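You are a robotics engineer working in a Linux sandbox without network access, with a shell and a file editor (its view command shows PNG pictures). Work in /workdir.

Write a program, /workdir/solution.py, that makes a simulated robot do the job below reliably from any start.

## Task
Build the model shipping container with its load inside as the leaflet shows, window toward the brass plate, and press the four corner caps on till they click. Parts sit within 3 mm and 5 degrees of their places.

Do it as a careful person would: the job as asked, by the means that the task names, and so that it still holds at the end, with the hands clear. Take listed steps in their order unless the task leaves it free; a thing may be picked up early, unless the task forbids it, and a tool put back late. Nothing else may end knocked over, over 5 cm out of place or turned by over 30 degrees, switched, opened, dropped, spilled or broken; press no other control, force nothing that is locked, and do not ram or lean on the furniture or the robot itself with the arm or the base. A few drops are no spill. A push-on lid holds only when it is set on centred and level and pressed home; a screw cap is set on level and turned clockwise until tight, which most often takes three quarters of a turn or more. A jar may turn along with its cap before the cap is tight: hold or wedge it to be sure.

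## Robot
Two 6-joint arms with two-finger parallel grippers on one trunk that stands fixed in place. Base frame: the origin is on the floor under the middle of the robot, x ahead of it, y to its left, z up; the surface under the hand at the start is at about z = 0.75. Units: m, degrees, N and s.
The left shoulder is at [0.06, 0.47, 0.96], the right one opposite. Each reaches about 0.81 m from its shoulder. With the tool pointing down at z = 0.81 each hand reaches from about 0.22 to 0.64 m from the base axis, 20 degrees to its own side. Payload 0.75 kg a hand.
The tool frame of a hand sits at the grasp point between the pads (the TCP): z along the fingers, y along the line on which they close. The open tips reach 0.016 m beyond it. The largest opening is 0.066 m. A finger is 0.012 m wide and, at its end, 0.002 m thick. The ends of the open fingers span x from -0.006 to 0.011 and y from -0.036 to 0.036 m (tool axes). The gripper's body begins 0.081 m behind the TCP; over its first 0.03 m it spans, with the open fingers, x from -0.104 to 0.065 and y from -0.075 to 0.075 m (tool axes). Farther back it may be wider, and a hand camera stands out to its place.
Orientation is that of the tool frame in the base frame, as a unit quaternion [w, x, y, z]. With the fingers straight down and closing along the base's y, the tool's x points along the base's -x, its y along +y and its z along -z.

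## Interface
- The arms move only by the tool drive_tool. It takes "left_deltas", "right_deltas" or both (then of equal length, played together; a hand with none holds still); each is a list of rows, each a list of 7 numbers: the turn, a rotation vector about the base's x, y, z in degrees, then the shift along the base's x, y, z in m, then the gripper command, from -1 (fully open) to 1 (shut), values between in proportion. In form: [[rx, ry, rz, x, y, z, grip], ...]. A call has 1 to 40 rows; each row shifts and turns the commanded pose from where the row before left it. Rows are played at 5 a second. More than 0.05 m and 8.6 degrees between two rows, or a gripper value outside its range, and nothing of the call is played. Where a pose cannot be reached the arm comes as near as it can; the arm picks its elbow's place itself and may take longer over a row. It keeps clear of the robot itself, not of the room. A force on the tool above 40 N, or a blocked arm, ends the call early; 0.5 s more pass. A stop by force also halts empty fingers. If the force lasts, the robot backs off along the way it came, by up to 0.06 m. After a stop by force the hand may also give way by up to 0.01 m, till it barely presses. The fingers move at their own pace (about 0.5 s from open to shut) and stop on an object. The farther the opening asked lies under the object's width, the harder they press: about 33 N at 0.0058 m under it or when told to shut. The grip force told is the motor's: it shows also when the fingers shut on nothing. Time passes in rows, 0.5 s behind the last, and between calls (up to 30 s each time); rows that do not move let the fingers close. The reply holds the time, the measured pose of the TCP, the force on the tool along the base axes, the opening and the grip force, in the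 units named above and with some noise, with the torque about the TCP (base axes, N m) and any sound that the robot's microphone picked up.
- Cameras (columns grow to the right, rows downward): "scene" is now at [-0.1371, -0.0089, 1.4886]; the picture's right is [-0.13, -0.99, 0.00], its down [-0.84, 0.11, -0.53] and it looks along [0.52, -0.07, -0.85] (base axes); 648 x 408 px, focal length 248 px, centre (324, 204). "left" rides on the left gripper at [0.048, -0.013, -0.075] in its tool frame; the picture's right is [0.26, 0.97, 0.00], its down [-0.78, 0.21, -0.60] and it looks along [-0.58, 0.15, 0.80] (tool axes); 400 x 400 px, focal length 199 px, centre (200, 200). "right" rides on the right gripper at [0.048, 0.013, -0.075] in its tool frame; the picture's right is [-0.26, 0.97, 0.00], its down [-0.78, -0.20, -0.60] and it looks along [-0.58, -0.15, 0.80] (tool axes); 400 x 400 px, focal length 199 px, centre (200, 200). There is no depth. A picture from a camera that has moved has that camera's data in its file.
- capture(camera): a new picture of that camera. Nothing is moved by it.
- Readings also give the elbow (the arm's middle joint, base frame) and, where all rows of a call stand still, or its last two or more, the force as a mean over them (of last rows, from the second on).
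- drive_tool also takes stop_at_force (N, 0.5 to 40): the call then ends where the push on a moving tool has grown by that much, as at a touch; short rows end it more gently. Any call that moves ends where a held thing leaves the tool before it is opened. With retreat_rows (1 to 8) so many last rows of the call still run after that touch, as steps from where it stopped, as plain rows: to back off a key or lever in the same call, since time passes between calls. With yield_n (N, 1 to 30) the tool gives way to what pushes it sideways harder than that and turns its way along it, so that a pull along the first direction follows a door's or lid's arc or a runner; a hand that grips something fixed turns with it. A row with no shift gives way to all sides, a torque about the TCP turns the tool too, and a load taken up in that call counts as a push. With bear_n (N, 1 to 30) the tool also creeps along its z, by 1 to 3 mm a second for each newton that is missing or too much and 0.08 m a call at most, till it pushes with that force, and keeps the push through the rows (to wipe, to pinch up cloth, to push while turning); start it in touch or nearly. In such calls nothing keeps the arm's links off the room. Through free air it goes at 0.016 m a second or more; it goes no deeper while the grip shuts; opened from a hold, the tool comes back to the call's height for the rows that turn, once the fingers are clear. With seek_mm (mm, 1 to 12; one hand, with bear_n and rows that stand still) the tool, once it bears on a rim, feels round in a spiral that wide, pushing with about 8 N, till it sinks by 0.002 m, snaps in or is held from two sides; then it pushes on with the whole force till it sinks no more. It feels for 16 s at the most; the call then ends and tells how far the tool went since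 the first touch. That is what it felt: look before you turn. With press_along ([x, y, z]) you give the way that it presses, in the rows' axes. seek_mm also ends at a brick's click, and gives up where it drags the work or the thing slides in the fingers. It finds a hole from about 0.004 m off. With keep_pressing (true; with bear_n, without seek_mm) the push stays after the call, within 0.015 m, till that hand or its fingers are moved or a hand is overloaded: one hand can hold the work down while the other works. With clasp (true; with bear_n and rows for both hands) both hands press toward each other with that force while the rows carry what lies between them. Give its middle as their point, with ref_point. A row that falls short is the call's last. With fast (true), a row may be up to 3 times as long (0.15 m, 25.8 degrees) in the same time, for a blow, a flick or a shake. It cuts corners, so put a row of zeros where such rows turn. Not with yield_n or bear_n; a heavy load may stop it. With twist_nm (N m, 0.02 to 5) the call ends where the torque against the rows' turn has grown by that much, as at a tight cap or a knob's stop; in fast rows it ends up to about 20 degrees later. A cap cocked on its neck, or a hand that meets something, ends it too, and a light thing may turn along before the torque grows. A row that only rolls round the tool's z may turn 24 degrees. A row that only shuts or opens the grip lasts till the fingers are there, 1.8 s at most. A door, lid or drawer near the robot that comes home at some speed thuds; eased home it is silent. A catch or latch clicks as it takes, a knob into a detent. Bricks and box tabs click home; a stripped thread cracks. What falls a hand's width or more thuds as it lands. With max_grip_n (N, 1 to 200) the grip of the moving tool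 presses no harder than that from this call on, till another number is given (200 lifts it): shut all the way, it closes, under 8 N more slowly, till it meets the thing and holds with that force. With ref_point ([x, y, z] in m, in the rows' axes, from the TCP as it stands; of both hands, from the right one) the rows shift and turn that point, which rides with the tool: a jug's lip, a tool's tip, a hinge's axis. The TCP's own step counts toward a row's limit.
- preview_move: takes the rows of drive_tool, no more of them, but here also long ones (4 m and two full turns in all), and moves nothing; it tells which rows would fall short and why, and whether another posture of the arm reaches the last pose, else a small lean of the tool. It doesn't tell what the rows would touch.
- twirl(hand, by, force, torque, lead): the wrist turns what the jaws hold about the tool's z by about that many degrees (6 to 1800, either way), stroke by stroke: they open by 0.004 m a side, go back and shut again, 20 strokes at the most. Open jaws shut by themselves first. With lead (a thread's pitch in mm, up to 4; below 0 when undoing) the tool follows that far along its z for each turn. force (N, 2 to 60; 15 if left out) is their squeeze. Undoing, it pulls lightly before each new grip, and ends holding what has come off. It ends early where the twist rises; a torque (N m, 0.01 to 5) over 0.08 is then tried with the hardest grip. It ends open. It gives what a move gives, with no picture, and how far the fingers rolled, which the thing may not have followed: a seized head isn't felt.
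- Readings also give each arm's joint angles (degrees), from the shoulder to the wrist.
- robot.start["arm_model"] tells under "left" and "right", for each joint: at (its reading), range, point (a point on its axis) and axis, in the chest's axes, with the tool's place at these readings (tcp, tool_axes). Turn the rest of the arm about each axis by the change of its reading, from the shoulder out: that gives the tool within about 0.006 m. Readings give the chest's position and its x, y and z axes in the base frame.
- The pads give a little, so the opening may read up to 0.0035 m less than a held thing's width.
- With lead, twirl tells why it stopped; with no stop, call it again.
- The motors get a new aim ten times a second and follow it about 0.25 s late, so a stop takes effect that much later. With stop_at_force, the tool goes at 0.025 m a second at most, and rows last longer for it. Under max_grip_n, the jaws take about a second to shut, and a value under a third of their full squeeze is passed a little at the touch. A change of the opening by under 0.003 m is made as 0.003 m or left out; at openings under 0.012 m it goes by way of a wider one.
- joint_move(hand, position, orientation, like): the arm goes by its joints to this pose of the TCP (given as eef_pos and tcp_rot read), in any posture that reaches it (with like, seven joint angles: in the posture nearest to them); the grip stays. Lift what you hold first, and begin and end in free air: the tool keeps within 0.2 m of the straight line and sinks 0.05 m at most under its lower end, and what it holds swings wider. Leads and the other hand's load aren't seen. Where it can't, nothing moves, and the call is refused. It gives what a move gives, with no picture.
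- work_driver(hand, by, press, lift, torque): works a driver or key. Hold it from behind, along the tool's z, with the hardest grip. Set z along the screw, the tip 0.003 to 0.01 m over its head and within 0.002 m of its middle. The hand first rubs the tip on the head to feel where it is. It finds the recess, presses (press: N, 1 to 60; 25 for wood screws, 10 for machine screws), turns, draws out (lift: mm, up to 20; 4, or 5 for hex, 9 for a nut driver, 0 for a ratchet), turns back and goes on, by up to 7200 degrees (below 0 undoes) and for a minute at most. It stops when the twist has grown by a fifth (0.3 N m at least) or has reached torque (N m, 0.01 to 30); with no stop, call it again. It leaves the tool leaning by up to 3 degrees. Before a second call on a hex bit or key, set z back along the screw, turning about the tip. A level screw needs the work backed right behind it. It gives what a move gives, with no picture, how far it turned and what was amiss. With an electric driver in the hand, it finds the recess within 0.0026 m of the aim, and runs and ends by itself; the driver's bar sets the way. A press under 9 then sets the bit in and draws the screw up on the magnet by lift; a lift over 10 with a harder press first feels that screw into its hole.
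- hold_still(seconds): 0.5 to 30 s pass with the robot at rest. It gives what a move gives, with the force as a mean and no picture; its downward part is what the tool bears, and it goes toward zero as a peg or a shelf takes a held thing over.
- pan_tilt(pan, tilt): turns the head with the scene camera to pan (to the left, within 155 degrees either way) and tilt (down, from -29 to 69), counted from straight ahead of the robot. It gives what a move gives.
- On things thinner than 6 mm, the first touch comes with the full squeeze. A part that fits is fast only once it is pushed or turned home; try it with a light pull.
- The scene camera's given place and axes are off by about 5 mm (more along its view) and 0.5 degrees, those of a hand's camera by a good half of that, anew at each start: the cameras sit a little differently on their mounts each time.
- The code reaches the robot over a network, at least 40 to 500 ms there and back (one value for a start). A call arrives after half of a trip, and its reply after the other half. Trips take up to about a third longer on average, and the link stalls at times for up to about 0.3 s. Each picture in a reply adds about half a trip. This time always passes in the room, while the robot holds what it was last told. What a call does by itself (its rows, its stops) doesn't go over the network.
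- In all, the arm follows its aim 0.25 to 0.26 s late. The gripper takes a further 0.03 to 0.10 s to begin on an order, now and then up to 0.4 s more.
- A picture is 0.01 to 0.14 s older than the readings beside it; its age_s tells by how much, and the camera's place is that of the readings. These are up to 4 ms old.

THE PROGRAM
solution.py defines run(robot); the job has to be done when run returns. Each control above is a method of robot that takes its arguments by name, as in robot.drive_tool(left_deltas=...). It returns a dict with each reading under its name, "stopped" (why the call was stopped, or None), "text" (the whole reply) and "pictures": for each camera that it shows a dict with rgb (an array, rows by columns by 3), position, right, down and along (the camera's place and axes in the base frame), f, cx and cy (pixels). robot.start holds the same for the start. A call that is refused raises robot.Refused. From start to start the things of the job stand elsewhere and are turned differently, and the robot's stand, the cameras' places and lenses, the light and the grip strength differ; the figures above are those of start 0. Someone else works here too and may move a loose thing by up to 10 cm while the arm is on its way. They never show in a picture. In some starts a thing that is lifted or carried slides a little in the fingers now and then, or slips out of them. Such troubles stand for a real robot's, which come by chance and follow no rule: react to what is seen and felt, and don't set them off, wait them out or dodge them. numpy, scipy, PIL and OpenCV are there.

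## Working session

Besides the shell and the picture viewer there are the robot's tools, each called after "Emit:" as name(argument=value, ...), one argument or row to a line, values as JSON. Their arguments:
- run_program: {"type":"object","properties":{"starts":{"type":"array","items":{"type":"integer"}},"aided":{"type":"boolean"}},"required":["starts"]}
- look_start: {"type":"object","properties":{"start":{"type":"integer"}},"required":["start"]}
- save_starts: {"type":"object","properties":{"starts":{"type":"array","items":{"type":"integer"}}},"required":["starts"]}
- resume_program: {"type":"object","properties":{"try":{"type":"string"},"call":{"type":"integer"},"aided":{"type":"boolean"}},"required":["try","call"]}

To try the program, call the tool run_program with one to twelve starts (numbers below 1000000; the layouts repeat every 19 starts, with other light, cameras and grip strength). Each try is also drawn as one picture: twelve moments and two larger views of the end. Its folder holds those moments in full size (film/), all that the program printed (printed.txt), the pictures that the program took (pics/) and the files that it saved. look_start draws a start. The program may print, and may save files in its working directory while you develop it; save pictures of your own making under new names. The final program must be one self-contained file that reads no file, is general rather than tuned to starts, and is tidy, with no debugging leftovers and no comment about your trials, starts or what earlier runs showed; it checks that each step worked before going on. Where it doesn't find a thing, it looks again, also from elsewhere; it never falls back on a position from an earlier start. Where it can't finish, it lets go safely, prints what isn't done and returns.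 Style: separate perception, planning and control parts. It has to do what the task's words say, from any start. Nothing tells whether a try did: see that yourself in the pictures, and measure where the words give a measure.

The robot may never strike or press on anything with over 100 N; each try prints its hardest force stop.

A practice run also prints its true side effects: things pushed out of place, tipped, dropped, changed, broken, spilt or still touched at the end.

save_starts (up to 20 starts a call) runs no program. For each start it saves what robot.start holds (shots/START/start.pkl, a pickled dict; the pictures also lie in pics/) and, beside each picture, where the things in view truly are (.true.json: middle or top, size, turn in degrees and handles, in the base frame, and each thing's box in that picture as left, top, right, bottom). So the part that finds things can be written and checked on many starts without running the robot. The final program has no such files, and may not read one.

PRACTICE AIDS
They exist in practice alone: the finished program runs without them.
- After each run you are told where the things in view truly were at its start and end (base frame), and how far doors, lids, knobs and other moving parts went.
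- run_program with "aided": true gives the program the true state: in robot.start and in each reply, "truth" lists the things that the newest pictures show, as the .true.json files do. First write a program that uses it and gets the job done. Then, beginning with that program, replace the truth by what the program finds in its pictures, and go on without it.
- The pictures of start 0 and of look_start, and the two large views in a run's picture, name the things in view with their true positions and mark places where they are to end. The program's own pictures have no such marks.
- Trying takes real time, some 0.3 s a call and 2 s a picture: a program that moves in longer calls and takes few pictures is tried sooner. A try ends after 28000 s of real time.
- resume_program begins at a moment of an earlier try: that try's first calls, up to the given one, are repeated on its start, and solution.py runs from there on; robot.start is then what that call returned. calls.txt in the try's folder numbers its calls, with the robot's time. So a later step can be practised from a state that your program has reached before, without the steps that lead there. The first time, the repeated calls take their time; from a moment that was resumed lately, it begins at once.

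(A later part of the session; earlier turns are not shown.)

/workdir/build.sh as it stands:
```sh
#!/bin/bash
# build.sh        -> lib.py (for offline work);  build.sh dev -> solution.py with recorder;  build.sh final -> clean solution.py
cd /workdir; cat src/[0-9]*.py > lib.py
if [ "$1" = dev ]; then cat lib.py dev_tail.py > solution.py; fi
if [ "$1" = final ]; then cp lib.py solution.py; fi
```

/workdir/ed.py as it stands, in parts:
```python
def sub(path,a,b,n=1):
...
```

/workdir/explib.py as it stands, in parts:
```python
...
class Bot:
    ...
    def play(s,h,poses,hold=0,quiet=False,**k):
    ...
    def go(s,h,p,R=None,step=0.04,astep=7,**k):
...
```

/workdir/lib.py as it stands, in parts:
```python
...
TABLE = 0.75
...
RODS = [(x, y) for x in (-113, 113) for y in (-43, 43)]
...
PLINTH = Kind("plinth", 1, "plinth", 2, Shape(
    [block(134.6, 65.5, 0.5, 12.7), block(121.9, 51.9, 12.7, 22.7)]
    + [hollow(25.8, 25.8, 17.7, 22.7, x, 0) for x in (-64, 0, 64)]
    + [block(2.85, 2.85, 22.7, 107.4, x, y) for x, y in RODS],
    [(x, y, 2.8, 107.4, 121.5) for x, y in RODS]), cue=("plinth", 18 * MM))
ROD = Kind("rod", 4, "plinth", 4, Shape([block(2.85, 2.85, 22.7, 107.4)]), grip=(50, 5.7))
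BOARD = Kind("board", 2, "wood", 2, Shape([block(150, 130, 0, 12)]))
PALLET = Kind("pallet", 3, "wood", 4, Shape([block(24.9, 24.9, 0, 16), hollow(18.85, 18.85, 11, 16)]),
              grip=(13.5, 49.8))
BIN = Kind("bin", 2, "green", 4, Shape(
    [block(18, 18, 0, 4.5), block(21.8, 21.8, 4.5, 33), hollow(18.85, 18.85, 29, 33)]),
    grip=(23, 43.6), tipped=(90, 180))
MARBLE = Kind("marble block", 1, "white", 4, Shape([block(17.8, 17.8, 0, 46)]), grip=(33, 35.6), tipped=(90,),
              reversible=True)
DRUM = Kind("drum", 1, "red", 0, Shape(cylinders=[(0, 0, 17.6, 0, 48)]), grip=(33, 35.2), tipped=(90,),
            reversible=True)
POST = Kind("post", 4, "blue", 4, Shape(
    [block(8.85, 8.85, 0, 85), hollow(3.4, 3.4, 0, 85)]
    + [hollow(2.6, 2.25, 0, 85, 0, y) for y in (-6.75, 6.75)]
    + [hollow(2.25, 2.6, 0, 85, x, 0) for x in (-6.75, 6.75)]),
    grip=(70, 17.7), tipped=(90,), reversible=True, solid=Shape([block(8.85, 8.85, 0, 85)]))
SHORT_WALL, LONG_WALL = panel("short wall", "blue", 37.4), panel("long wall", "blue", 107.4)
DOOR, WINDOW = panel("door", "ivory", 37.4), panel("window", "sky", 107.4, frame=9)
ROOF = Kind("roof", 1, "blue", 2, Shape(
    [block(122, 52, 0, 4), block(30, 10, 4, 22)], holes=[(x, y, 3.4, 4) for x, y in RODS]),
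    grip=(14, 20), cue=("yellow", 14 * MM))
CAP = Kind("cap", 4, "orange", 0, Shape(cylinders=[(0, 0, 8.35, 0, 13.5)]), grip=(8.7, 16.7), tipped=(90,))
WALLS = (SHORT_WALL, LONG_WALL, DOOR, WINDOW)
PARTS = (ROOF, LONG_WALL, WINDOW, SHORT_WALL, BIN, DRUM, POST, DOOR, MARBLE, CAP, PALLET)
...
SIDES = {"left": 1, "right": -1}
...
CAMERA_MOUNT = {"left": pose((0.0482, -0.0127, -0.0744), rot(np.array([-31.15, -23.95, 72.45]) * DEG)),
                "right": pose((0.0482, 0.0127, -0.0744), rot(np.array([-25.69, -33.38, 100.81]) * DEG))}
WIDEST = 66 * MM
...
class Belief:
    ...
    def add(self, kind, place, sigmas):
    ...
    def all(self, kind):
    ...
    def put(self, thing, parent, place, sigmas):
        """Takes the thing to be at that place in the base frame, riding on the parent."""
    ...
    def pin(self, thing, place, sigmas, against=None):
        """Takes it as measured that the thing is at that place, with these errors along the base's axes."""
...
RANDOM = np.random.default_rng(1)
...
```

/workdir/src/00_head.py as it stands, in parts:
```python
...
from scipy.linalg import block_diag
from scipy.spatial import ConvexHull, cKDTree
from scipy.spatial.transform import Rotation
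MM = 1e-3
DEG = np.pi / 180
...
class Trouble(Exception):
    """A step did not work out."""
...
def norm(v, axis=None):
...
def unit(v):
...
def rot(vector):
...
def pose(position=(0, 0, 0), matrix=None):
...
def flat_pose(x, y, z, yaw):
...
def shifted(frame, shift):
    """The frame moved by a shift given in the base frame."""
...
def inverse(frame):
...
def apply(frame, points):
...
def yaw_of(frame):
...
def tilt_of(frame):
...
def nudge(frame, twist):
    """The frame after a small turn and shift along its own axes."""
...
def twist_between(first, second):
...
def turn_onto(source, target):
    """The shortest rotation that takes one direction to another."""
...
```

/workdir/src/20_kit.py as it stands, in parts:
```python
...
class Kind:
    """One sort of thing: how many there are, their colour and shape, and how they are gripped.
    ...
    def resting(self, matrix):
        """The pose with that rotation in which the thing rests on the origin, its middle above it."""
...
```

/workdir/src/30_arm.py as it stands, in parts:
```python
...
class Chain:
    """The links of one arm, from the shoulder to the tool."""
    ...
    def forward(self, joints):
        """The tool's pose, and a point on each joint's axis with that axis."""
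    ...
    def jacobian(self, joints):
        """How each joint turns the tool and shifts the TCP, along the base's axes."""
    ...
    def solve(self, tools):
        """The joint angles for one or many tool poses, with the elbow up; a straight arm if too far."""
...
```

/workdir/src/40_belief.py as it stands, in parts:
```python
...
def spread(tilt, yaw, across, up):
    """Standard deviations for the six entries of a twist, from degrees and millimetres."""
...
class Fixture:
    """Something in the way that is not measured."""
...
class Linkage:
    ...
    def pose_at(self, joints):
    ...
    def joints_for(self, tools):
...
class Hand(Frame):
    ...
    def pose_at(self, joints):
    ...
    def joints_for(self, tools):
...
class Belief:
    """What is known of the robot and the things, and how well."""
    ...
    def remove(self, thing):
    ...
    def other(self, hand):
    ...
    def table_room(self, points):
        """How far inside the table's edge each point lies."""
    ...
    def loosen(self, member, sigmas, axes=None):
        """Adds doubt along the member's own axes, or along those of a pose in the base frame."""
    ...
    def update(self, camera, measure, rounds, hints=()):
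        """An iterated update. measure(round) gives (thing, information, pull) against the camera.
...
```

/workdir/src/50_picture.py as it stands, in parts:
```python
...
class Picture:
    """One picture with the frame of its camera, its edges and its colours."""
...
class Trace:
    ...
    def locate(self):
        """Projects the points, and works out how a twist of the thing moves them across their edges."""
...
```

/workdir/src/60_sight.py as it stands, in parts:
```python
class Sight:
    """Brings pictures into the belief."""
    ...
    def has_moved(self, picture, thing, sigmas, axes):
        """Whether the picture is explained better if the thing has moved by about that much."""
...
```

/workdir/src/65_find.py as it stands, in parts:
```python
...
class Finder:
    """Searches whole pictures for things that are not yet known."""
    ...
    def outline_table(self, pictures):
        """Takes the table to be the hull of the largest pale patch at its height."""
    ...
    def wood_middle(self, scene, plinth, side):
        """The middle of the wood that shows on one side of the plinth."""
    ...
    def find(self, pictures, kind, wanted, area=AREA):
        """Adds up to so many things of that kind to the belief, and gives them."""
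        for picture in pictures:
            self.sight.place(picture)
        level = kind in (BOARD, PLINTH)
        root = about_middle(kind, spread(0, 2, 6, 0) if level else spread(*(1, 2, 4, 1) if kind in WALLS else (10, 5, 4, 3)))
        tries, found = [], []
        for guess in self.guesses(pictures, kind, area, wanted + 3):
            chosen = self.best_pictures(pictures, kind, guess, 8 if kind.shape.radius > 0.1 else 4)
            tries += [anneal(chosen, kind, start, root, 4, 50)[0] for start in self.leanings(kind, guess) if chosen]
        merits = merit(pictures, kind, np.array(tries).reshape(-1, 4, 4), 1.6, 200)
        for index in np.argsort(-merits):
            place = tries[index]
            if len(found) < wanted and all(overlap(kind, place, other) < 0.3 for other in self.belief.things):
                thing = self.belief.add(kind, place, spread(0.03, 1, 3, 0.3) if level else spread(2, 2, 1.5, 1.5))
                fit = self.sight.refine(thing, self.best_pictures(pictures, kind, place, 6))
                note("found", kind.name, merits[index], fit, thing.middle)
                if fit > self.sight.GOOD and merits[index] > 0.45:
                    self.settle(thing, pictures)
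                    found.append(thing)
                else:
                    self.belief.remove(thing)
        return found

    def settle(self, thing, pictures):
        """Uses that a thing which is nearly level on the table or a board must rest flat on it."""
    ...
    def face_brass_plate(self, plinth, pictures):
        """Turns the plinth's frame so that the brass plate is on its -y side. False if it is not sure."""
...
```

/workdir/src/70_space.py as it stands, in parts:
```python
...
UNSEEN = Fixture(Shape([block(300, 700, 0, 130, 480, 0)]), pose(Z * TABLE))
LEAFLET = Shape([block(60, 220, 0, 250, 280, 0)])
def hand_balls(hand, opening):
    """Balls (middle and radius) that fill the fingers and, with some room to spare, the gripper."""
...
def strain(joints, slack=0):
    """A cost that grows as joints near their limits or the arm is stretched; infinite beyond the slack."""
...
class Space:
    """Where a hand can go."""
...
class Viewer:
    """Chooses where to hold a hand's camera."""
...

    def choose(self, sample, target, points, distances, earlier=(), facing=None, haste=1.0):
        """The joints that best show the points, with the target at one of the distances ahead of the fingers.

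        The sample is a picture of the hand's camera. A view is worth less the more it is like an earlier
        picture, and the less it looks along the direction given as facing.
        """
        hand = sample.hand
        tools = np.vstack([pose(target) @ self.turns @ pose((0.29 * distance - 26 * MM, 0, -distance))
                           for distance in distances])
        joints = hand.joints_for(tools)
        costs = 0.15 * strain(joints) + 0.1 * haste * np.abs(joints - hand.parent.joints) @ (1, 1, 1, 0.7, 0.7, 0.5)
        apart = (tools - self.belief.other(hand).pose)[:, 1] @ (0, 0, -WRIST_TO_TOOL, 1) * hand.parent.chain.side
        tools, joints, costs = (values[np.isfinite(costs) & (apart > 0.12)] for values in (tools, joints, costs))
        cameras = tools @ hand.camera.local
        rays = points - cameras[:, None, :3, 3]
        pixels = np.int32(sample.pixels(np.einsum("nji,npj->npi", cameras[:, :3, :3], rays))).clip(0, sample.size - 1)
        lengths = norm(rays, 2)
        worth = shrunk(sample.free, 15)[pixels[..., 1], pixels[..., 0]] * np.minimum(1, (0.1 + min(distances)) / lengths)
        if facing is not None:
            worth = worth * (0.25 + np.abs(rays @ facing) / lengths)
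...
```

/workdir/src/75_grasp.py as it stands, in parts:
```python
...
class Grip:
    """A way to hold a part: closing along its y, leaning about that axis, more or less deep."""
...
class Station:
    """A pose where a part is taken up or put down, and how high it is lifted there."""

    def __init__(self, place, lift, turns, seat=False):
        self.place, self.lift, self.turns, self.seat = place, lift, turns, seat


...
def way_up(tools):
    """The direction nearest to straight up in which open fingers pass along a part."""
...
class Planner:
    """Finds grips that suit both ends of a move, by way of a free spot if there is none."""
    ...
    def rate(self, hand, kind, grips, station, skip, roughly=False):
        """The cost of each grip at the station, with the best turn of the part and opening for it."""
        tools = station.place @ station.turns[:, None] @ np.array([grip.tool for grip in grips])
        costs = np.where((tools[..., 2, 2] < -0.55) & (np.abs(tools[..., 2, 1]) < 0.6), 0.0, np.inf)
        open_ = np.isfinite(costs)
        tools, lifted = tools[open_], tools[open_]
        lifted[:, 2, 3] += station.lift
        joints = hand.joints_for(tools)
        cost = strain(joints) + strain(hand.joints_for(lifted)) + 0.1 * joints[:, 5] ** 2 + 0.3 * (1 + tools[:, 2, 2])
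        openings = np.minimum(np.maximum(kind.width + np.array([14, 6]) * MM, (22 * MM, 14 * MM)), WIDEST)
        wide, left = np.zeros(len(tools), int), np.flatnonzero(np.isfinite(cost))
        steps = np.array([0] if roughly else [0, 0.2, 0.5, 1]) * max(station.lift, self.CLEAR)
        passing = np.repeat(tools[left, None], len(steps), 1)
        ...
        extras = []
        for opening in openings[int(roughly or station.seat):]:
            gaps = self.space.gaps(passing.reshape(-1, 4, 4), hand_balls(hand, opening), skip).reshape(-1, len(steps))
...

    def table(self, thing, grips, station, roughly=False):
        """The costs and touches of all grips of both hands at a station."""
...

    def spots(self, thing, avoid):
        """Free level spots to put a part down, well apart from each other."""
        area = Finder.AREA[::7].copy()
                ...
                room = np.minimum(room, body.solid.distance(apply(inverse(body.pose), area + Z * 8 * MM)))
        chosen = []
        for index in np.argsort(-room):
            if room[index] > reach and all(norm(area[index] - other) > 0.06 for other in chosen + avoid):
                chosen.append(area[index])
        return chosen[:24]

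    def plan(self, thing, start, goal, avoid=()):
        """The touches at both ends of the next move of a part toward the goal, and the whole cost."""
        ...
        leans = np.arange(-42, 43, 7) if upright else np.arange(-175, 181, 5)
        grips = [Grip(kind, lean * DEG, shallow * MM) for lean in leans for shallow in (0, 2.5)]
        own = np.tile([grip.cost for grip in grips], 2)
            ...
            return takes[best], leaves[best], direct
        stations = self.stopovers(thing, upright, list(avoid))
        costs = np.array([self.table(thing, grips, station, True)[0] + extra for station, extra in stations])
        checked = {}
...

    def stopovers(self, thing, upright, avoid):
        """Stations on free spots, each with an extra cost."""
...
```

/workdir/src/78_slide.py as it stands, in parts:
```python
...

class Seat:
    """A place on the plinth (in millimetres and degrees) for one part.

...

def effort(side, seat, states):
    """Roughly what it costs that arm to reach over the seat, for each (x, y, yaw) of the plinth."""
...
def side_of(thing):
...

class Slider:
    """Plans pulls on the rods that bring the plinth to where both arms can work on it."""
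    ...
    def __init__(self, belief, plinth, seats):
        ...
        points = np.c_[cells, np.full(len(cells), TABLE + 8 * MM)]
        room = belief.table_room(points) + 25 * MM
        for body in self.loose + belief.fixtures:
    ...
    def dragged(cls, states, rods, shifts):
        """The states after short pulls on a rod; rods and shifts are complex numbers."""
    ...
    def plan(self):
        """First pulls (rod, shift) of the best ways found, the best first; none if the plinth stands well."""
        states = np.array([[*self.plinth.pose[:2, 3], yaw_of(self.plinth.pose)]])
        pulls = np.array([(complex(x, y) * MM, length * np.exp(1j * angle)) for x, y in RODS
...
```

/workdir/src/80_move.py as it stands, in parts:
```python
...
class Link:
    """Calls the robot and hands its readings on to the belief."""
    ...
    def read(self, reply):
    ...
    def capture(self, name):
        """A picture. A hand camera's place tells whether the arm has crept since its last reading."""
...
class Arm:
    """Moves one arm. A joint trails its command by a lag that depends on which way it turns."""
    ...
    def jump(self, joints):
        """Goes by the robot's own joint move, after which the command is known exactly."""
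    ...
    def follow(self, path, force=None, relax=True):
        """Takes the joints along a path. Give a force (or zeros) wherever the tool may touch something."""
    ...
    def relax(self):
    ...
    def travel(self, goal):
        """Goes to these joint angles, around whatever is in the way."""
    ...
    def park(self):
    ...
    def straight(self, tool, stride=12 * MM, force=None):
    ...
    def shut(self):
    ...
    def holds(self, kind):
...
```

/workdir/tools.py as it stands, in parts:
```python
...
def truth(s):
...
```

```bash
cd /workdir && cat src/80_move.py; cat off.py c5.py d1.py d2.py ed.py
```

```text
# ======================================================================================
# Control: the link to the robot, and moving one arm
# ======================================================================================

class Link:
    """Calls the robot and hands its readings on to the belief."""

    def __init__(self, robot, belief):
        self.robot, self.belief, self.clicks = robot, belief, 0
        self.lenses, self.offsets = dict(robot.start["pictures"]), {name: [] for name in SIDES}
        self.read(robot.start)

    def call(self, control, **arguments):
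        try:
            reply = getattr(self.robot, control)(**arguments)
        except self.robot.Refused as refusal:
            raise Trouble(f"{control} was refused ({refusal})") from None
        self.clicks += "click" in reply["text"].lower()
        if "left_eef_pos" in reply:
            self.read(reply)
        return reply

    def read(self, reply):
        for name, hand in self.belief.hands.items():
            matrix = Rotation.from_quat(np.roll(reply[f"{name}_tcp_rot"], -1)).as_matrix()
            joints = np.delete(reply[f"{name}_joint angles"], 2) * DEG
            joints = hand.parent.chain.fit(joints, pose(reply[f"{name}_eef_pos"], matrix))
            self.belief.read(hand, joints, reply[f"{name}_gripper_width"])

    def capture(self, name):
        """A picture. A hand camera's place tells whether the arm has crept since its last reading."""
        data = self.lenses[name] = self.call("capture", camera=name)["pictures"][name]
        if name in SIDES:
            hand, tool = self.belief.hands[name], camera_pose(data) @ inverse(CAMERA_MOUNT[name])
            read = hand.parent.chain.tool(hand.parent.joints)
            self.offsets[name].append(np.r_[twist_between(tool, read)[:3], (read - tool)[:3, 3]])
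            offset = np.median(self.offsets[name], 0)
            tool = shifted(tool @ turn(offset[:3]), offset[3:])
            self.belief.read(hand, hand.parent.chain.solve(tool), hand.opening)
        return data


def eased(rows):
    """Shares of a way that takes so many rows at full speed, with a gentle start and end."""
    count = np.arange(int(np.ceil(rows)) + 2) + 0.5
    speeds = np.minimum(np.minimum(count, count[::-1]) / 2, 1)
    return np.cumsum(speeds) / speeds.sum()


class Arm:
    """Moves one arm. A joint trails its command by a lag that depends on which way it turns."""

    LAGS = np.array([[-0.16, 0.35, 0.12, -0.2, -0.25, -0.2], [0.16, 2.05, 0.8, 0.22, 0.25, 0.2]]) * DEG
    SCATTER = np.array([0.05, 0.12, 0.15, 0.1, 0.12, 0.1]) * DEG
    STIFFNESS = np.array([58, 260, 240, 80, 90, 9])
    CHOICES = np.array(list(itertools.product((0, 1), repeat=6))[1:])

    def __init__(self, link, space, hand):
        self.link, self.space, self.hand, self.chain = link, space, hand, hand.parent.chain
        self.lags, self.aim, self.grip = self.LAGS.copy(), None, -1.0
        self.home = self.chain.solve(pose((0.36, 0.5 * self.chain.side, 1.05), DOWN))

    @property
    def joints(self):
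        return self.hand.parent.joints

    def jump(self, joints):
        """Goes by the robot's own joint move, after which the command is known exactly."""
        self.aim = joints - self.lags.mean(0)
        tool = self.chain.tool(self.aim)
        self.link.call("joint_move", hand=self.hand.name, position=tool[:3, 3].tolist(),
                       orientation=np.roll(Rotation.from_matrix(tool[:3, :3]).as_quat(), 1).tolist(),
                       like=np.insert(self.aim / DEG, 2, 0).tolist())

    def rows_to(self, start, end):
        first, second = self.chain.tool(start), self.chain.tool(end)
        turned, shift = rot_vector(second @ inverse(first)) / DEG, (second - first)[:3, 3]
        if norm(turned) < 8.4 and norm(shift) < 0.049:
            return [np.r_[turned, shift, self.grip].tolist()]
        return self.rows_to(start, (start + end) / 2) + self.rows_to((start + end) / 2, end)

    def command(self, aims):
        """Plays commanded joint angles, one to a row."""
        rows = [row for start, end in zip([self.aim, *aims], aims) for row in self.rows_to(start, end)]
        self.aim = aims[-1]
        for first in range(0, len(rows), 40):
            stop = self.link.call("drive_tool", **{f"{self.hand.name}_deltas": rows[first:first + 40]})["stopped"]
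            if stop:
                with contextlib.suppress(Trouble):
                    self.jump(self.joints)
                raise Trouble(f"the {self.hand.name} arm was stopped ({stop})")

    def bend(self, force):
        """How far the commands must lead the joints for the tool to exert that force."""
        return force @ self.chain.jacobian(self.joints)[3:] / self.STIFFNESS

    def follow(self, path, force=None, relax=True):
        """Takes the joints along a path. Give a force (or zeros) wherever the tool may touch something."""
        steps = np.diff([self.joints, *path], axis=0)
        ways = np.clip(steps / (0.004 * DEG), -1, 1) * (np.abs(steps).sum(0) > 0.02 * DEG)
        middle, half = self.lags.mean(0), (self.lags[1] - self.lags[0]) / 2
        lead = 0 if force is None else self.bend(force)
        aims = path - middle + ways * half + lead
        self.command([self.joints - middle + 0.7 * (ways[0] * half + lead), *aims, aims[-1], aims[-1]]
                     + [path[-1] - middle] * relax)
        if force is None:
            way = ways[-1] * (np.abs(steps[-3:].sum(0)) > 0.08 * DEG)
            gains = np.array([(way == 1) * 0.4 + (way == -1) * 0.15, (way == -1) * 0.4 + (way == 1) * 0.15])
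            self.lags += gains * np.clip(self.joints - path[-1], -0.5 * DEG, 0.5 * DEG)
            self.lags = self.LAGS + np.clip(self.lags - self.LAGS, -0.35 * np.ptp(self.LAGS, axis=0),
                                            0.35 * np.ptp(self.LAGS, axis=0))

    def relax(self):
        self.command([self.joints - self.lags.mean(0)] * 2)

    def travel(self, goal):
        """Goes to these joint angles, around whatever is in the way."""
        path = [self.joints]
        for stop in self.space.route(self.hand, goal):
            tools = [self.chain.tool(joints) for joints in np.linspace(path[-1], stop, 5)]
            twists = np.array([twist_between(first, second) for first, second in zip(tools, tools[1:])])
            rows = 4 * max(norm(twists[:, :3], 1).max() / (7.5 * DEG), norm(twists[:, 3:], 1).max() / (40 * MM))
            if rows > 0.02:
                path += list(path[-1] + eased(rows)[:, None] * (stop - path[-1]))
        if len(path) > 1:
            self.follow(np.array(path[1:]))

    def park(self):
        if norm(self.joints - self.home) > 8 * DEG:
            self.travel(self.home)

    def line(self, tool, stride):
        start = self.hand.pose
        twist = twist_between(start, tool)
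        shares = eased(max(norm(twist[3:]) / stride, norm(twist[:3]) / (4 * DEG)))
        path = self.hand.joints_for(np.array([nudge(start, twist * share) for share in shares]))
        if not np.isfinite(strain(path, 6 * DEG)).all():
            raise Trouble(f"the {self.hand.name} arm does not reach")
        return path

    def straight(self, tool, stride=12 * MM, force=None):
        self.follow(self.line(tool, stride), force)

    def trim(self, goal, local, tolerances, force=None):
        """One small move of a frame that rides on the tool, by those joints whose scatter is worth it."""
        now = self.hand.pose @ local
        error = twist_between(now, goal) / tolerances
        rows = adjoint(inverse(pose(now[:3, 3] - self.hand.pose[:3, 3], now[:3, :3]))) @ self.chain.jacobian(self.joints)
        rows = rows / tolerances[:, None] * self.CHOICES[:, None]
        across = rows.transpose(0, 2, 1)
        steps = np.linalg.solve(across @ rows + np.eye(6) / (3 * DEG) ** 2, (across @ error)[..., None])
        costs = ((error - (rows @ steps)[..., 0]) ** 2).sum(1) + ((rows * self.SCATTER) ** 2).sum((1, 2))
        self.follow(self.joints + steps[costs.argmin()].T, force)

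    def settle(self, goal, local, tolerances, tries):
        """Brings a frame that rides on the tool within the tolerances of the goal, if so many moves do it."""
        for _ in range(tries):
            error = np.abs(twist_between(self.hand.pose @ local, goal))
            if (error < tolerances).all():
                break
            if norm(error[3:]) > 5 * MM or norm(error[:3]) > 2.5 * DEG:
                self.straight(goal @ inverse(local), 8 * MM)
            else:
                self.trim(goal, local, tolerances)
        note("settled", _, twist_between(goal, self.hand.pose @ local) / spread(1, 1, 1, 1))

    def open(self, width):
        if abs(self.hand.opening - width) > 1.5 * MM or self.grip == 1:
            self.grip = max(1 - 2 * float(width) / WIDEST, -1.0)
            self.command([self.aim] * 2)

    def shut(self):
        self.grip = 1.0
        self.command([self.aim] * 3)

    def holds(self, kind):
        return max(kind.width - 4.5 * MM, kind.width / 2) < self.hand.opening < kind.width + 2 * MM
import os; os.environ['OMP_NUM_THREADS']='1'
from lib import *; from tools import *; import time
np.set_printoptions(suppress=True,linewidth=220,precision=2)
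def mk(S,c,h):
    if h=='scene': return S.picture(c)
    H=S.belief.hands[h]; T=camera_pose(c)@inverse(CAMERA_MOUNT[h])
    S.belief.read(H,H.parent.chain.solve(T),c['state'][h+'_gripper_width'] if 'state' in c else .066)
    return S.picture(c,H)
def draw(pic,traces,k=2,g=.7):
    im=up(gam(pic.rgb,g),k)
    for cs in pic.fingers:
        o=cv2.convexHull(np.int32(((pic.pixels(cs)+.5)*k).clip(-9000,9000))); cv2.polylines(im,[o],True,(0,255,255),1)
    for t in traces:
        t.locate()
        ok=np.abs(t.offsets)<.8 if hasattr(t,'offsets') and len(t.offsets)==len(t.points) else np.ones(len(t.points),bool)
        for (x,y),o in zip((t.pixels+.5)*k-.5,ok): cv2.circle(im,(int(x*16+.5),int(y*16+.5)),14,(255,0,255) if o and t.fit>.45 else (255,0,0) if t.fit>.45 else (255,255,0),-1,cv2.LINE_AA,4)
    return im
def scene_of(run):
    L=pickle.load(open(f'/workdir/runs/{run}/log.pkl','rb'))
    return [r['pictures']['scene'] for t,r in L if t[0]=='cap' and t[1]=='scene'][0]
NAMES={'model plinth':PLINTH,'model pallet':PALLET,'model fruit bin':BIN,'model marble block':MARBLE,'model drum':DRUM,'corner post':POST,'long ribbed wall':LONG_WALL,'short ribbed wall':SHORT_WALL,'door panel':DOOR,'window panel':WINDOW,'container roof':ROOF}
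def tpose(t):
    k=NAMES[t['name']]; return flat_pose(*t['centre'][:2],t['foot_top_z'][0],t['yaw']*DEG)
import lib as _lib
NOTES=[]
_lib.note=lambda *a: NOTES.append(a)
from b3 import *
def world(s):
    B,S,pics,T,fits=boot(s); sc=mk(S,scene_of(f'009_start{s}'),'scene'); S.observe(sc); F=Finder(S); P=pics+[sc]; NOTES.clear()
    A=F.AREA
    ok=F.face_brass_plate(B.things[0],P)
    for side in (1,-1): F.find(P,BOARD,1,A[(np.abs(A[:,0]-.47)<.12)&(np.abs(A[:,1]*side-.3)<.22)][::3])
    for k in PARTS:
        for th in F.find(P,k,k.count):
            if k in WALLS: B.fixtures.append(Fixture(k.rack,th.pose))
    F.outline_table(P)
    return B,S,F,P,T
if __name__=='__main__':
  for s in map(int,sys.argv[1:]):
    t0=time.time(); B,S,F,P,T=world(s)
    print('START',s,'time %.1f'%(time.time()-t0),NOTES[0],'yaw',round(yaw_of(B.things[0].pose)/DEG),[t['yaw'] for t in T if 'plinth' in t['name']],[(b.middle[:2].round(3)) for b in B.all(BOARD)])
    out=[]; print('    table edge',[round(float(.4-B.table_room(np.array([[.4,y,0]]))[0]),3) for y in (-.1,)])
    for _,n,v,f,m in NOTES[1:]:
        c=[t for t in T if NAMES[t['name']].name==n]; d=min([norm(np.array(t['centre'])-m) for t in c],default=-.001)
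        if d>.007 or f<.62 or v<.6: out.append('%s %.2f/%.2f%s'%(n[:5],v,f,' d%.0f'%(d*1000) if d>.002 else ''))
    print('   ',' | '.join(out),'missing',[(k.name,k.count-len(B.all(k))) for k in PARTS+(BOARD,) if len(B.all(k))<k.count])
    print('    tilted',[(t.kind.name,round(tilt_of(t.pose)/DEG)) for t in B.things if tilt_of(t.pose)>2*DEG],'truth',[(t['name'][6:],t['tilt']) for t in T if t['tilt']])
    pickle.dump(([(t.kind.name,t.pose) for t in B.things],B.table_sides),open(f'tmp/world{s}.pkl','wb'))
from off import *
import sys
KINDS={k.name:k for k in PARTS+(PLINTH,BOARD)}
def world(s):
    B=Belief(); things,sides=pickle.load(open(f'tmp/world{s}.pkl','rb')); B.table_sides=sides
    for n,p in things:
        th=B.add(KINDS[n],p,spread(.1,.1,.1,.1))
        if th.kind in WALLS: B.fixtures.append(Fixture(th.kind.rack,th.pose))
    for H in B.hands.values(): H.parent.joints=H.parent.chain.solve(pose((.36,.5*H.parent.chain.side,1.05),DOWN))
    return B
def slide(B,pl,seats,verbose=True):
    for i in range(8):
        t0=time.time(); S=Slider(B,pl,seats); pulls=S.plan()
        if verbose: print('  plinth',pl.pose[:2,3].round(3),round(yaw_of(pl.pose)/DEG),'cost %.1f'%NOTES[-1][1],[(round(t,1),np.r_[st[:2],st[2]/DEG].round(3)) for t,f,st in NOTES[-1][2]],pulls[:1] and np.round(pulls[0],3),'%.1fs'%(time.time()-t0))
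        if not pulls: break
        st=np.array([[*pl.pose[:2,3],yaw_of(pl.pose)]])
        for _ in range(6): st=Slider.dragged(st,pulls[0][0],pulls[0][1]/6)
        pl.local=flat_pose(*st[0,:2],TABLE,st[0,2])
if __name__=='__main__':
  np.set_printoptions(precision=3)
  for s in map(int,sys.argv[1:]):
    B=world(s); pl=B.all(PLINTH)[0]; steps=leaflet(); seats=sum(steps,[]); print('START',s)
    slide(B,pl,seats)
from d1 import *
def lean(t): return np.arctan2(-t.grip.tool[0,2],-t.grip.tool[2,2])/DEG
def start_of(th):
    k=th.kind
    return Station(th.pose,(24*MM if k in WALLS else 10*MM)+14*MM,k.turns)
for s in map(int,sys.argv[1:]):
    B=world(s); pl=B.all(PLINTH)[0]; steps=leaflet(); seats=sum(steps,[]); 
    slide(B,pl,seats,False); P=Planner(Space(B)); out=[]; T0=time.time()
    print('START',s,pl.pose[:2,3].round(3),round(yaw_of(pl.pose)/DEG))
    for step in steps:
        todo=list(step)
        while todo:
            seat=todo[0]; opts=[]
            for th in B.all(seat.kind):
                if th.parent is None:
                    try: opts.append((P.plan(th,start_of(th),seat.station(pl)),th))
                    except Trouble as e: pass
            todo.pop(0)
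            if not opts:
                out.append('NONE '+seat.kind.name); 
                loose=[t for t in B.all(seat.kind) if t.parent is None]
                if loose: B.put(loose[0],pl,seat.target(pl),spread(1,1,1,1)); seat.part=loose[0]
                continue
            (take,leave,cost),th=min(opts,key=lambda o:o[0][2]); txt='%s %.1f'%(seat.kind.name[:5],cost)
            for i in range(5):
                txt+=' %s%.0f%s'%(take.hand.name[0],lean(take),'' if leave.station.seat else '>')
                if leave.station.seat: break
                pp=leave.station.place
                B.put(th,None,th.kind.resting(rot(Z*yaw_of(pp))@(np.eye(3) if pp[2,2]>.7 else rot(Y*np.pi/2)))*1+pose(np.r_[pp[:2,3],ground(B,pp[None,:3,3])[0]])-np.eye(4),spread(1,1,1,1))
                take,leave,cost=P.plan(th,start_of(th),seat.station(pl))
            B.put(th,pl,seat.target(pl),spread(1,1,1,1)); seat.part=th; out.append(txt)
    print('   ',' | '.join(out),'  time %.1f'%(time.time()-T0))
def sub(path,a,b,n=1):
    path='/workdir/src/'+path if '/' not in path and path[0].isdigit() else path
    s=open(path).read(); assert s.count(a)>=1,(path,a); assert n!=1 or s.count(a)==1,('many',path,a)
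    open(path,'w').write(s.replace(a,b))
```

```bash
cd /workdir && ./build.sh && export OMP_NUM_THREADS=1 && (timeout 500 python c5.py 0 3 5 6 7 8 2>&1 | tail -30); cat b3.py | head -60; cat tools.py; ls runs | tail -40 | tr '\n' ' '
```

```text
START 0 time 12.6 ('brass', np.float64(7.644798642585903)) yaw -96 [-96.0] [array([0.47, 0.25]), array([ 0.48, -0.35])]
    table edge [0.255]
    windo 0.87/0.60 d3 missing []
    tilted [('long wall', 3), ('pallet', 20)] truth [('pallet', 19)]
START 3 time 11.5 ('brass', np.float64(0.8168029055131641)) yaw -85 [-85.0] [array([0.43, 0.15]), array([ 0.42, -0.44])]
    table edge [0.21]
     missing []
    tilted [('cap', 106)] truth []
START 5 time 10.9 ('brass', np.float64(6.763356650573506)) yaw -18 [-19.0] [array([0.43, 0.14]), array([ 0.43, -0.45])]
    table edge [0.207]
    board 0.67/0.36 | board 0.67/0.35 | board 0.64/0.53 | long  0.98/0.89 d11 | windo 0.82/0.74 d10 | bin 0.98/0.93 d8 | post 0.83/0.91 d8 | post 0.81/0.87 d8 | post 0.70/0.87 d9 | post 0.66/0.88 d8 | door 0.85/0.91 d8 | marbl 0.61/0.95 d9 | palle 0.96/0.94 d7 missing []
    tilted [('long wall', 2), ('drum', 90), ('cap', 180)] truth [('drum', 90)]
START 6 time 11.9 ('brass', np.float64(10.19171493505238)) yaw 2 [2.0] [array([0.43, 0.15]), array([ 0.42, -0.45])]
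    table edge [0.202]
    board 0.74/0.61 | post 0.82/0.94 d7 | cap 0.36/0.52 | palle 0.97/0.96 d7 missing [('cap', 1)]
    tilted [('window', 2), ('cap', 26), ('pallet', 20)] truth [('pallet', 21)]
START 7 time 11.3 ('brass', np.float64(12.03358027451317)) yaw -4 [-4.0] [array([0.49, 0.24]), array([ 0.48, -0.35])]
    table edge [0.26]
    door 0.78/0.42 d5 | door 0.55/0.65 d488 missing []
    tilted [('long wall', 3), ('bin', 26), ('drum', 90), ('door', 2), ('cap', 90), ('pallet', 22)] truth [('pallet', 22), ('fruit bin', 27), ('drum', 90)]
START 8 time 11.1 ('brass', np.float64(10.22000530709785)) yaw 14 [14.0] [array([0.47, 0.25]), array([ 0.48, -0.35])]
    table edge [0.26]
    door 0.80/0.45 d7 missing []
    tilted [('window', 2), ('drum', 90), ('door', 6), ('cap', 90)] truth [('drum', 91)]
from off import *
import sys,collections
def boot(s,run=None):
    B=Belief(); S=Sight(B); run=run or f'009_start{s}'
    T=truth(s); t=[t for t in T if 'plinth' in t['name']][0]
    pl=B.add(PLINTH,tpose(t),spread(.03,1,3,.3))
    pics=[mk(S,c,c['cam']) for c in caps(run)]
    def size(p):
        H=p.hand; B.read(H,p.joints,p.opening); tr=S.traces(p,[pl]); return len(tr[0].points) if tr else 0
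    order=sorted(pics,key=size,reverse=True)
    fits=[]
    for p in order:
        r=S.observe(p); fits.append(r[pl].fit if r else 0)
    for p in pics: B.read(p.hand,p.joints,p.opening); p.pose=p.camera.pose
    return B,S,pics,T,fits
if __name__=='__main__':
  acc=collections.defaultdict(list)
  for s in range(12):
    B,S,pics,T,fits=boot(s); print(s,np.array(fits),[np.median(v,0) for v in S.whites.values()])
    for t in T:
        if 'plinth' not in t['name'] and t['tilt']==0: B.add(NAMES[t['name']],tpose(t),spread(.1,1,1,.1))
    for p in pics:
        ti=p.tints()-p.white; eye=p.pose[:3,3]
        for th in B.things:
            if norm(th.middle-eye)>.42: continue
            P=apply(th.pose,th.kind.filling); v,ok=p.lookup(ti,P); ok=ok>0
            for o in B.things:
                if o is not th: ok&=~o.shape.hides(apply(inverse(o.pose),eye),apply(inverse(o.pose),P),.002)
            acc[th.kind.name].append(v[ok])
  for k,v in acc.items():
    v=np.vstack(v); print('%12s'%k,len(v),*[np.percentile(v[:,i],[5,25,50,75,95]) for i in range(3)])
  pickle.dump({k:np.vstack(v) for k,v in acc.items()},open('tmp/col.pkl','wb'))
import pickle, json, numpy as np, cv2
def load(s): return pickle.load(open(f'/workdir/shots/{s}/start.pkl','rb'))
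def truth(s):
    out=[]
    for c in ('scene','left','right'):
        for t in json.load(open(f'/workdir/shots/{s}/pics/000_{c}.true.json'))['things']:
            if not any(o['name']==t['name'] and o['centre']==t['centre'] for o in out): out.append(t)
    return out
def save(name, rgb): cv2.imwrite(f'/workdir/tmp/{name}.png', rgb[...,::-1])
def up(im,k,inter=cv2.INTER_CUBIC): return cv2.resize(im,None,fx=k,fy=k,interpolation=inter)
def caps(run):
    L=pickle.load(open(f'/workdir/runs/{run}/log.pkl','rb'))
    return [dict(r['pictures'][t[1]],cam=t[1],tag=r.get('tag'),state=r['state']) for t,r in L if t[0]=='cap' and t[1]!='scene']
def gam(im,g=.6): return (255*(im/255.)**g).astype(np.uint8)
def grid(ims,nc):
    ims=list(ims)
    while len(ims)%nc: ims.append(ims[0]*0)
    return np.vstack([np.hstack(ims[i:i+nc]) for i in range(0,len(ims),nc)])
def crop(im,x,y,r,size=400):
    M=np.array([[size/2/r,0,size/2-(x+.5)*size/2/r-.5+size/4/r],[0,size/2/r,size/2-(y+.5)*size/2/r-.5+size/4/r]])
    return cv2.warpAffine(im,M,(size,size),flags=cv2.INTER_CUBIC)
002_start1 003_start13 004_start13 005_start13 006_start13 007_start13 008_start13 009_start0 009_start1 009_start10 009_start11 009_start2 009_start3 009_start4 009_start5 009_start6 009_start7 009_start8 009_start9 011_start0 011_start1 012_start0 013_start0 
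```

View /workdir/start0/pics/000_scene.png

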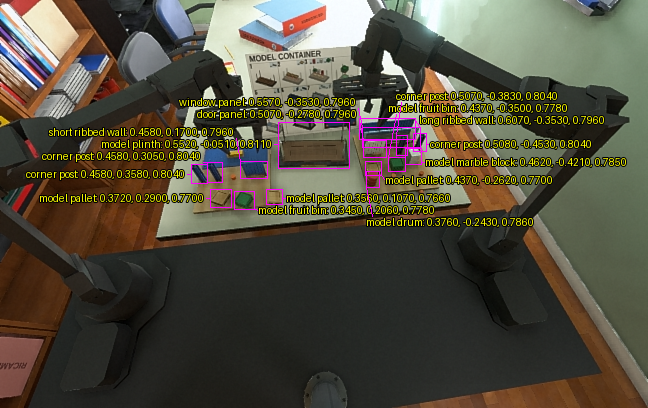

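```bash
cd /workdir && cat > e20.py <<'EOF'
from ed import sub
sub('00_head.py','from scipy.spatial import ConvexHull','from scipy.optimize import linear_sum_assignment\nfrom scipy.spatial import ConvexHull')
# stations
sub('75_grasp.py','''    """A pose where a part is taken up or put down, and how high it is lifted there."""

    def __init__(self, place, lift, turns, seat=False):
        self.place, self.lift, self.turns, self.seat = place, lift, turns, seat
''','''    """A pose where a part is taken up or put down, and the turns of the part that are all the same there.

    depth: how far the part slides in. play: how far it may be off, along its x and y, and still go in.
    """

    def __init__(self, local, turns, depth=0.0, play=(2 * MM, 0.7 * MM)):
        self.local, self.turns, self.depth, self.play = local, turns, depth, np.array(play)
        self.lift = max(depth, 8 * MM) + 16 * MM

    @property
    def place(self):
        return self.local
''')
sub('75_grasp.py','openings[int(roughly or station.seat):]','openings[int(roughly or isinstance(station, Seat)):]')
sub('75_grasp.py','''    def spots(self, thing, avoid):
        """Free level spots to put a part down, well apart from each other."""''','''    def spots(self, thing, handy):
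        """Free level spots to put a part down, well apart from each other; if handy, a few near its own arm."""''')
sub('75_grasp.py','''        chosen = []
        for index in np.argsort(-room):
            if room[index] > reach and all(norm(area[index] - other) > 0.06 for other in chosen + avoid):
                chosen.append(area[index])
        return chosen[:24]

    def plan(self, thing, start, goal, avoid=()):''','''        chosen, far = [], np.abs(norm((area - Chain(side_of(thing)).shoulder)[:, :2], 1) - 0.38)
        for index in np.argsort(handy * 0.4 * far - room):
            if room[index] > reach and all(norm(area[index] - other) > 0.06 for other in chosen):
                chosen.append(area[index])
        return chosen[:5 if handy else 24]

    def plan(self, thing, start, goal):''')
sub('75_grasp.py','''        grips = [Grip(kind, lean * DEG, shallow * MM) for lean in leans for shallow in (0, 2.5)]''',
'''        grips = [Grip(kind, lean * DEG, shallow * MM) for lean in leans for shallow in (0, 2.5)[:1 + upright]]''')
sub('75_grasp.py','self.stopovers(thing, upright, list(avoid))','self.stopovers(thing, upright)')
s=open('src/75_grasp.py').read()
s=s[:s.index('    def stopovers')]+'''    def stopovers(self, thing, upright):
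        """Stations on free spots, each with an extra cost. A part that is let go askew rights itself."""
        kind, tipping = thing.kind, np.arctan2(thing.kind.width, thing.kind.height)
        if upright:
            stances, turns, yaws = [(0, 0)], kind.turns, np.arange(0, 360 / (kind.folds or 360), 22.5)
        else:
            rests = [(0, tipping)] + [(np.pi / 2, np.pi / 2 - tipping)] * int(thing.pose[2, 2] < -0.7)
            stances = [(rest + share * limit, abs(share)) for rest, limit in rests for share in (-0.6, -0.4, 0, 0.4, 0.6)]
            turns, yaws = kind.turns[np.abs(kind.turns[:, 1, 1]) > 0.999], np.arange(0, 180, 30)
            stances += [(-angle, extra) for angle, extra in stances[5:]]
        return [(Station(flat_pose(*spot, yaw * DEG) @ kind.resting(rot(Y * angle)), turns), 2 * extra)
                for spot in self.spots(thing, not upright) for yaw in yaws for angle, extra in stances]

    def suits(self, thing, station):
        """Whether the hand that holds a part can bring it to the station as it is held now."""
        hand = thing.parent
        tools = np.array([shifted(station.place, Z * station.lift * share) @ inverse(thing.local) for share in (0, 0.5, 1)])
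        gaps = self.space.gaps(tools, hand_balls(hand, hand.opening + 4 * MM), [thing])
        return np.isfinite(strain(hand.joints_for(tools), 4 * DEG)).all() and gaps.min() > -1 * MM
'''
open('src/75_grasp.py','w').write(s)
s=open('src/78_slide.py').read()
a=s.index('class Seat:'); b=s.index('def effort(')
s=s[:a]+'''class Seat(Station):
    """A station on the plinth for one part, in millimetres and degrees.

    guides: the seats whose parts make the recess or the slots for it.
    """

    def __init__(self, plinth, kind, x, y, z, depth, play=(0.9, 0.9), yaw=0, guides=()):
        super().__init__(flat_pose(x * MM, y * MM, z * MM, yaw * DEG), kind.turns, depth * MM, np.array(play) * MM)
        self.plinth, self.kind, self.guides, self.part = plinth, kind, guides, None

    @property
    def place(self):
        """Where the part has to go, given where its guides have come to stand."""
        place = self.local
        if len(self.guides) == 1:
            below = self.guides[0].part.local
            place = flat_pose(*below[:2, 3], place[2, 3], yaw_of(below))
        elif self.guides:
            first, second = (apply(guide.part.local, Z * POST.height + 7 * MM * np.round(
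                unit((self.local - guide.local)[:3, 3]) * 0.7)) for guide in self.guides)
            along = (second - first) * np.sign((second - first) @ place[:3, 0])
            place = flat_pose(*(first + second)[:2] / 2, place[2, 3], np.arctan2(along[1], along[0]))
        return self.plinth.pose @ place

    def takes(self, part):
        """Whether the part sits here, well within what the task allows."""
        error = twist_between(self.plinth.pose @ self.local, part.pose)
        turned = norm(error[:3] if self.kind.folds else error[:2])
        rise = apply(inverse(self.plinth.pose @ self.local) @ part.pose, part.shape.corners) - part.shape.corners
        note("seat", self.kind.name, error / spread(1, 1, 1, 1), rise[:, 2].max() / MM)
        return turned < 4.2 * DEG and norm(error[3:]) < 2.7 * MM and rise[:, 2].max() < 2.7 * MM


def leaflet(plinth):
    """The steps of the leaflet. The plinth's x runs toward the door, and its -y toward the brass plate."""
    seat = functools.partial(Seat, plinth)
    pallets = [seat(PALLET, x, 0, 17.7, 5) for x in (-64, 0, 64)]
    load = [seat(kind, x, 0, 28.7, 5, guides=[pallet])
            for kind, x, pallet in zip((BIN, MARBLE, DRUM), (-64, 0, 64), pallets)]
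    posts = [seat(POST, x, y, 22.7, 99) for x, y in RODS]

    def wall(kind, first, second):
        x, y = np.mean([RODS[first], RODS[second]], 0)
        return seat(kind, x, y, 22.7, 85, (1.1, 0.7), 90 if x else 0, [posts[first], posts[second]])

    return [pallets, load, [seat(BIN, -64, 0, 57.7, 4, guides=load[:1])], posts,
            [wall(SHORT_WALL, 0, 1), wall(LONG_WALL, 1, 3)], [wall(WINDOW, 0, 2), wall(DOOR, 2, 3)],
            [seat(ROOF, 0, 0, 107.7, 14)], [seat(CAP, x, y, 111.7, 10) for x, y in RODS]]


def state_of(plinth):
    return np.array([[*plinth.pose[:2, 3], yaw_of(plinth.pose)]])


'''+s[b:]
s=s.replace("states = np.array([[*self.plinth.pose[:2, 3], yaw_of(self.plinth.pose)]])","states = state_of(self.plinth)")
s=s.replace('''class Slider:''','''def pair_up(parts, seats):
    """Which of the parts of one kind should go to which seat, so that each arm has least to stretch."""
    costs = [[effort(side_of(part), seat, state_of(seat.plinth))[0] for seat in seats] for part in parts]
    return [(parts[row], seats[column]) for row, column in zip(*linear_sum_assignment(costs))]


def next_aim(kind, play, misses):
    """The twist from a station's mouth that is likeliest to fit, given those that did not."""
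    if not misses:
        return np.zeros(6)
    half = kind.shape.high[:2] * bool(kind.folds)
    guesses = RANDOM.standard_t(3, (1500, 6)) * (0, 0, 0.25 * MM / max(half[0], 25 * MM), 0.6 * MM, 0.6 * MM, 0)

    def fit(aims):
        gaps = np.abs(aims[:, None] - guesses)
        return (gaps[..., 3:5] + gaps[..., 2:3] * half[::-1] < play).all(-1)

    aims = guesses[:300] * (1, 1, 0.5, 1, 1, 1)
    return aims[(fit(aims) @ np.prod(1 - 0.85 * fit(np.array(misses)), 0)).argmax()]


class Slider:''')
s=s.replace("room = belief.table_room(points) + 25 * MM","room = belief.table_room(points) + 16 * MM")
s+='''
    def course(self, rod, shift):
        """The poses of a rod's foot during a pull on it."""
        states, count = [state_of(self.plinth)], int(abs(shift) / (4 * MM))
        for _ in range(count):
            states.append(self.dragged(states[-1], rod, shift / count))
        return [flat_pose(x, y, self.plinth.pose[2, 3], yaw) @ pose((rod.real, rod.imag, 0))
                for x, y, yaw in np.vstack(states)]

    def choose(self, planner):
        """The touch, the rod and its course for the best pull that a hand can make, or None."""
        grips = [Grip(ROD, lean * DEG, 0) for lean in range(-35, 36, 7)]
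        for rod, shift in self.plan():
            course, options = self.course(rod, shift), []
            for hand, turn_about in itertools.product(self.belief.hands.values(), ROD.turns):
                first, touches = planner.rate(hand, ROD, grips, Station(course[0], turn_about[None], 70 * MM), [])
                costs = first + [grip.cost for grip in grips]
                for place in course[len(course) // 2], course[-1]:
                    station = Station(place, turn_about[None], 70 * MM)
                    costs = costs + planner.rate(hand, ROD, grips, station, [self.plinth])[0] / 2
                options += zip(costs, touches)
            cost, touch = min(options, key=lambda option: option[0])
            if np.isfinite(cost):
                return touch, rod, course
        return None
'''
open('src/78_slide.py','w').write(s)
# viewer: wished posture
sub('70_space.py','earlier=(), facing=None, haste=1.0):','earlier=(), facing=None, near=None):')
sub('70_space.py','''picture, and the less it looks along the direction given as facing.
''','''picture, the less it looks along the direction given as facing, and the farther the joints are from
        those given as near, or else from where they are.
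''')
sub('70_space.py','''        costs = 0.15 * strain(joints) + 0.1 * haste * np.abs(joints - hand.parent.joints) @ (1, 1, 1, 0.7, 0.7, 0.5)
''','''        away = np.abs(joints - hand.parent.joints) @ (1, 1, 1, 0.7, 0.7, 0.5) if near is None else np.abs(joints - near) @ (0, 0, 0, 2, 0, 3)
        costs = 0.15 * strain(joints) + 0.1 * away
''')
sub('65_find.py','if fit > self.sight.GOOD and merits[index] > 0.45:','if fit > 0.3 and merits[index] > max(0.45, 1.05 - fit):')
sub('80_move.py','''    def open(self, width):''','''    def swung(self, joints, local, drop):
        """The joints after the shoulder alone, which adds no scatter sideways, has lowered a frame on the tool."""
        point = (self.hand.pose_at(joints) @ local)[:3, 3]
        rate = np.cross(self.chain.forward(joints)[2][1], point - self.chain.shoulder)[2]
        return joints - np.eye(6)[1] * drop / rate

    def swing(self, local, drop, force=None):
        self.follow(np.linspace(self.joints, self.swung(self.joints, local, drop), 4)[1:], force)

    def drag(self, tools):
        """Follows the tool poses against a drag, which it learns on the way."""
        force = 6 * unit((tools[-1] - tools[0])[:3, 3])
        for part in np.array_split(self.hand.joints_for(np.array(tools[1:] + tools[-1:] * 4)), len(tools) // 4 + 1):
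            self.follow(part, force, relax=False)
            rows = self.chain.jacobian(self.joints)[3:] / np.sqrt(self.STIFFNESS)
            behind = (self.chain.tool(part[-1]) - self.chain.tool(self.joints))[:3, 3]
            force = force + 0.6 * np.linalg.solve(rows @ rows.T, behind)
            note("drag", behind / MM, force)
            if norm(force) > 26:
                break
        self.relax()

    def open(self, width):''')
EOF
python e20.py
cat > src/85_scout.py <<'EOF'


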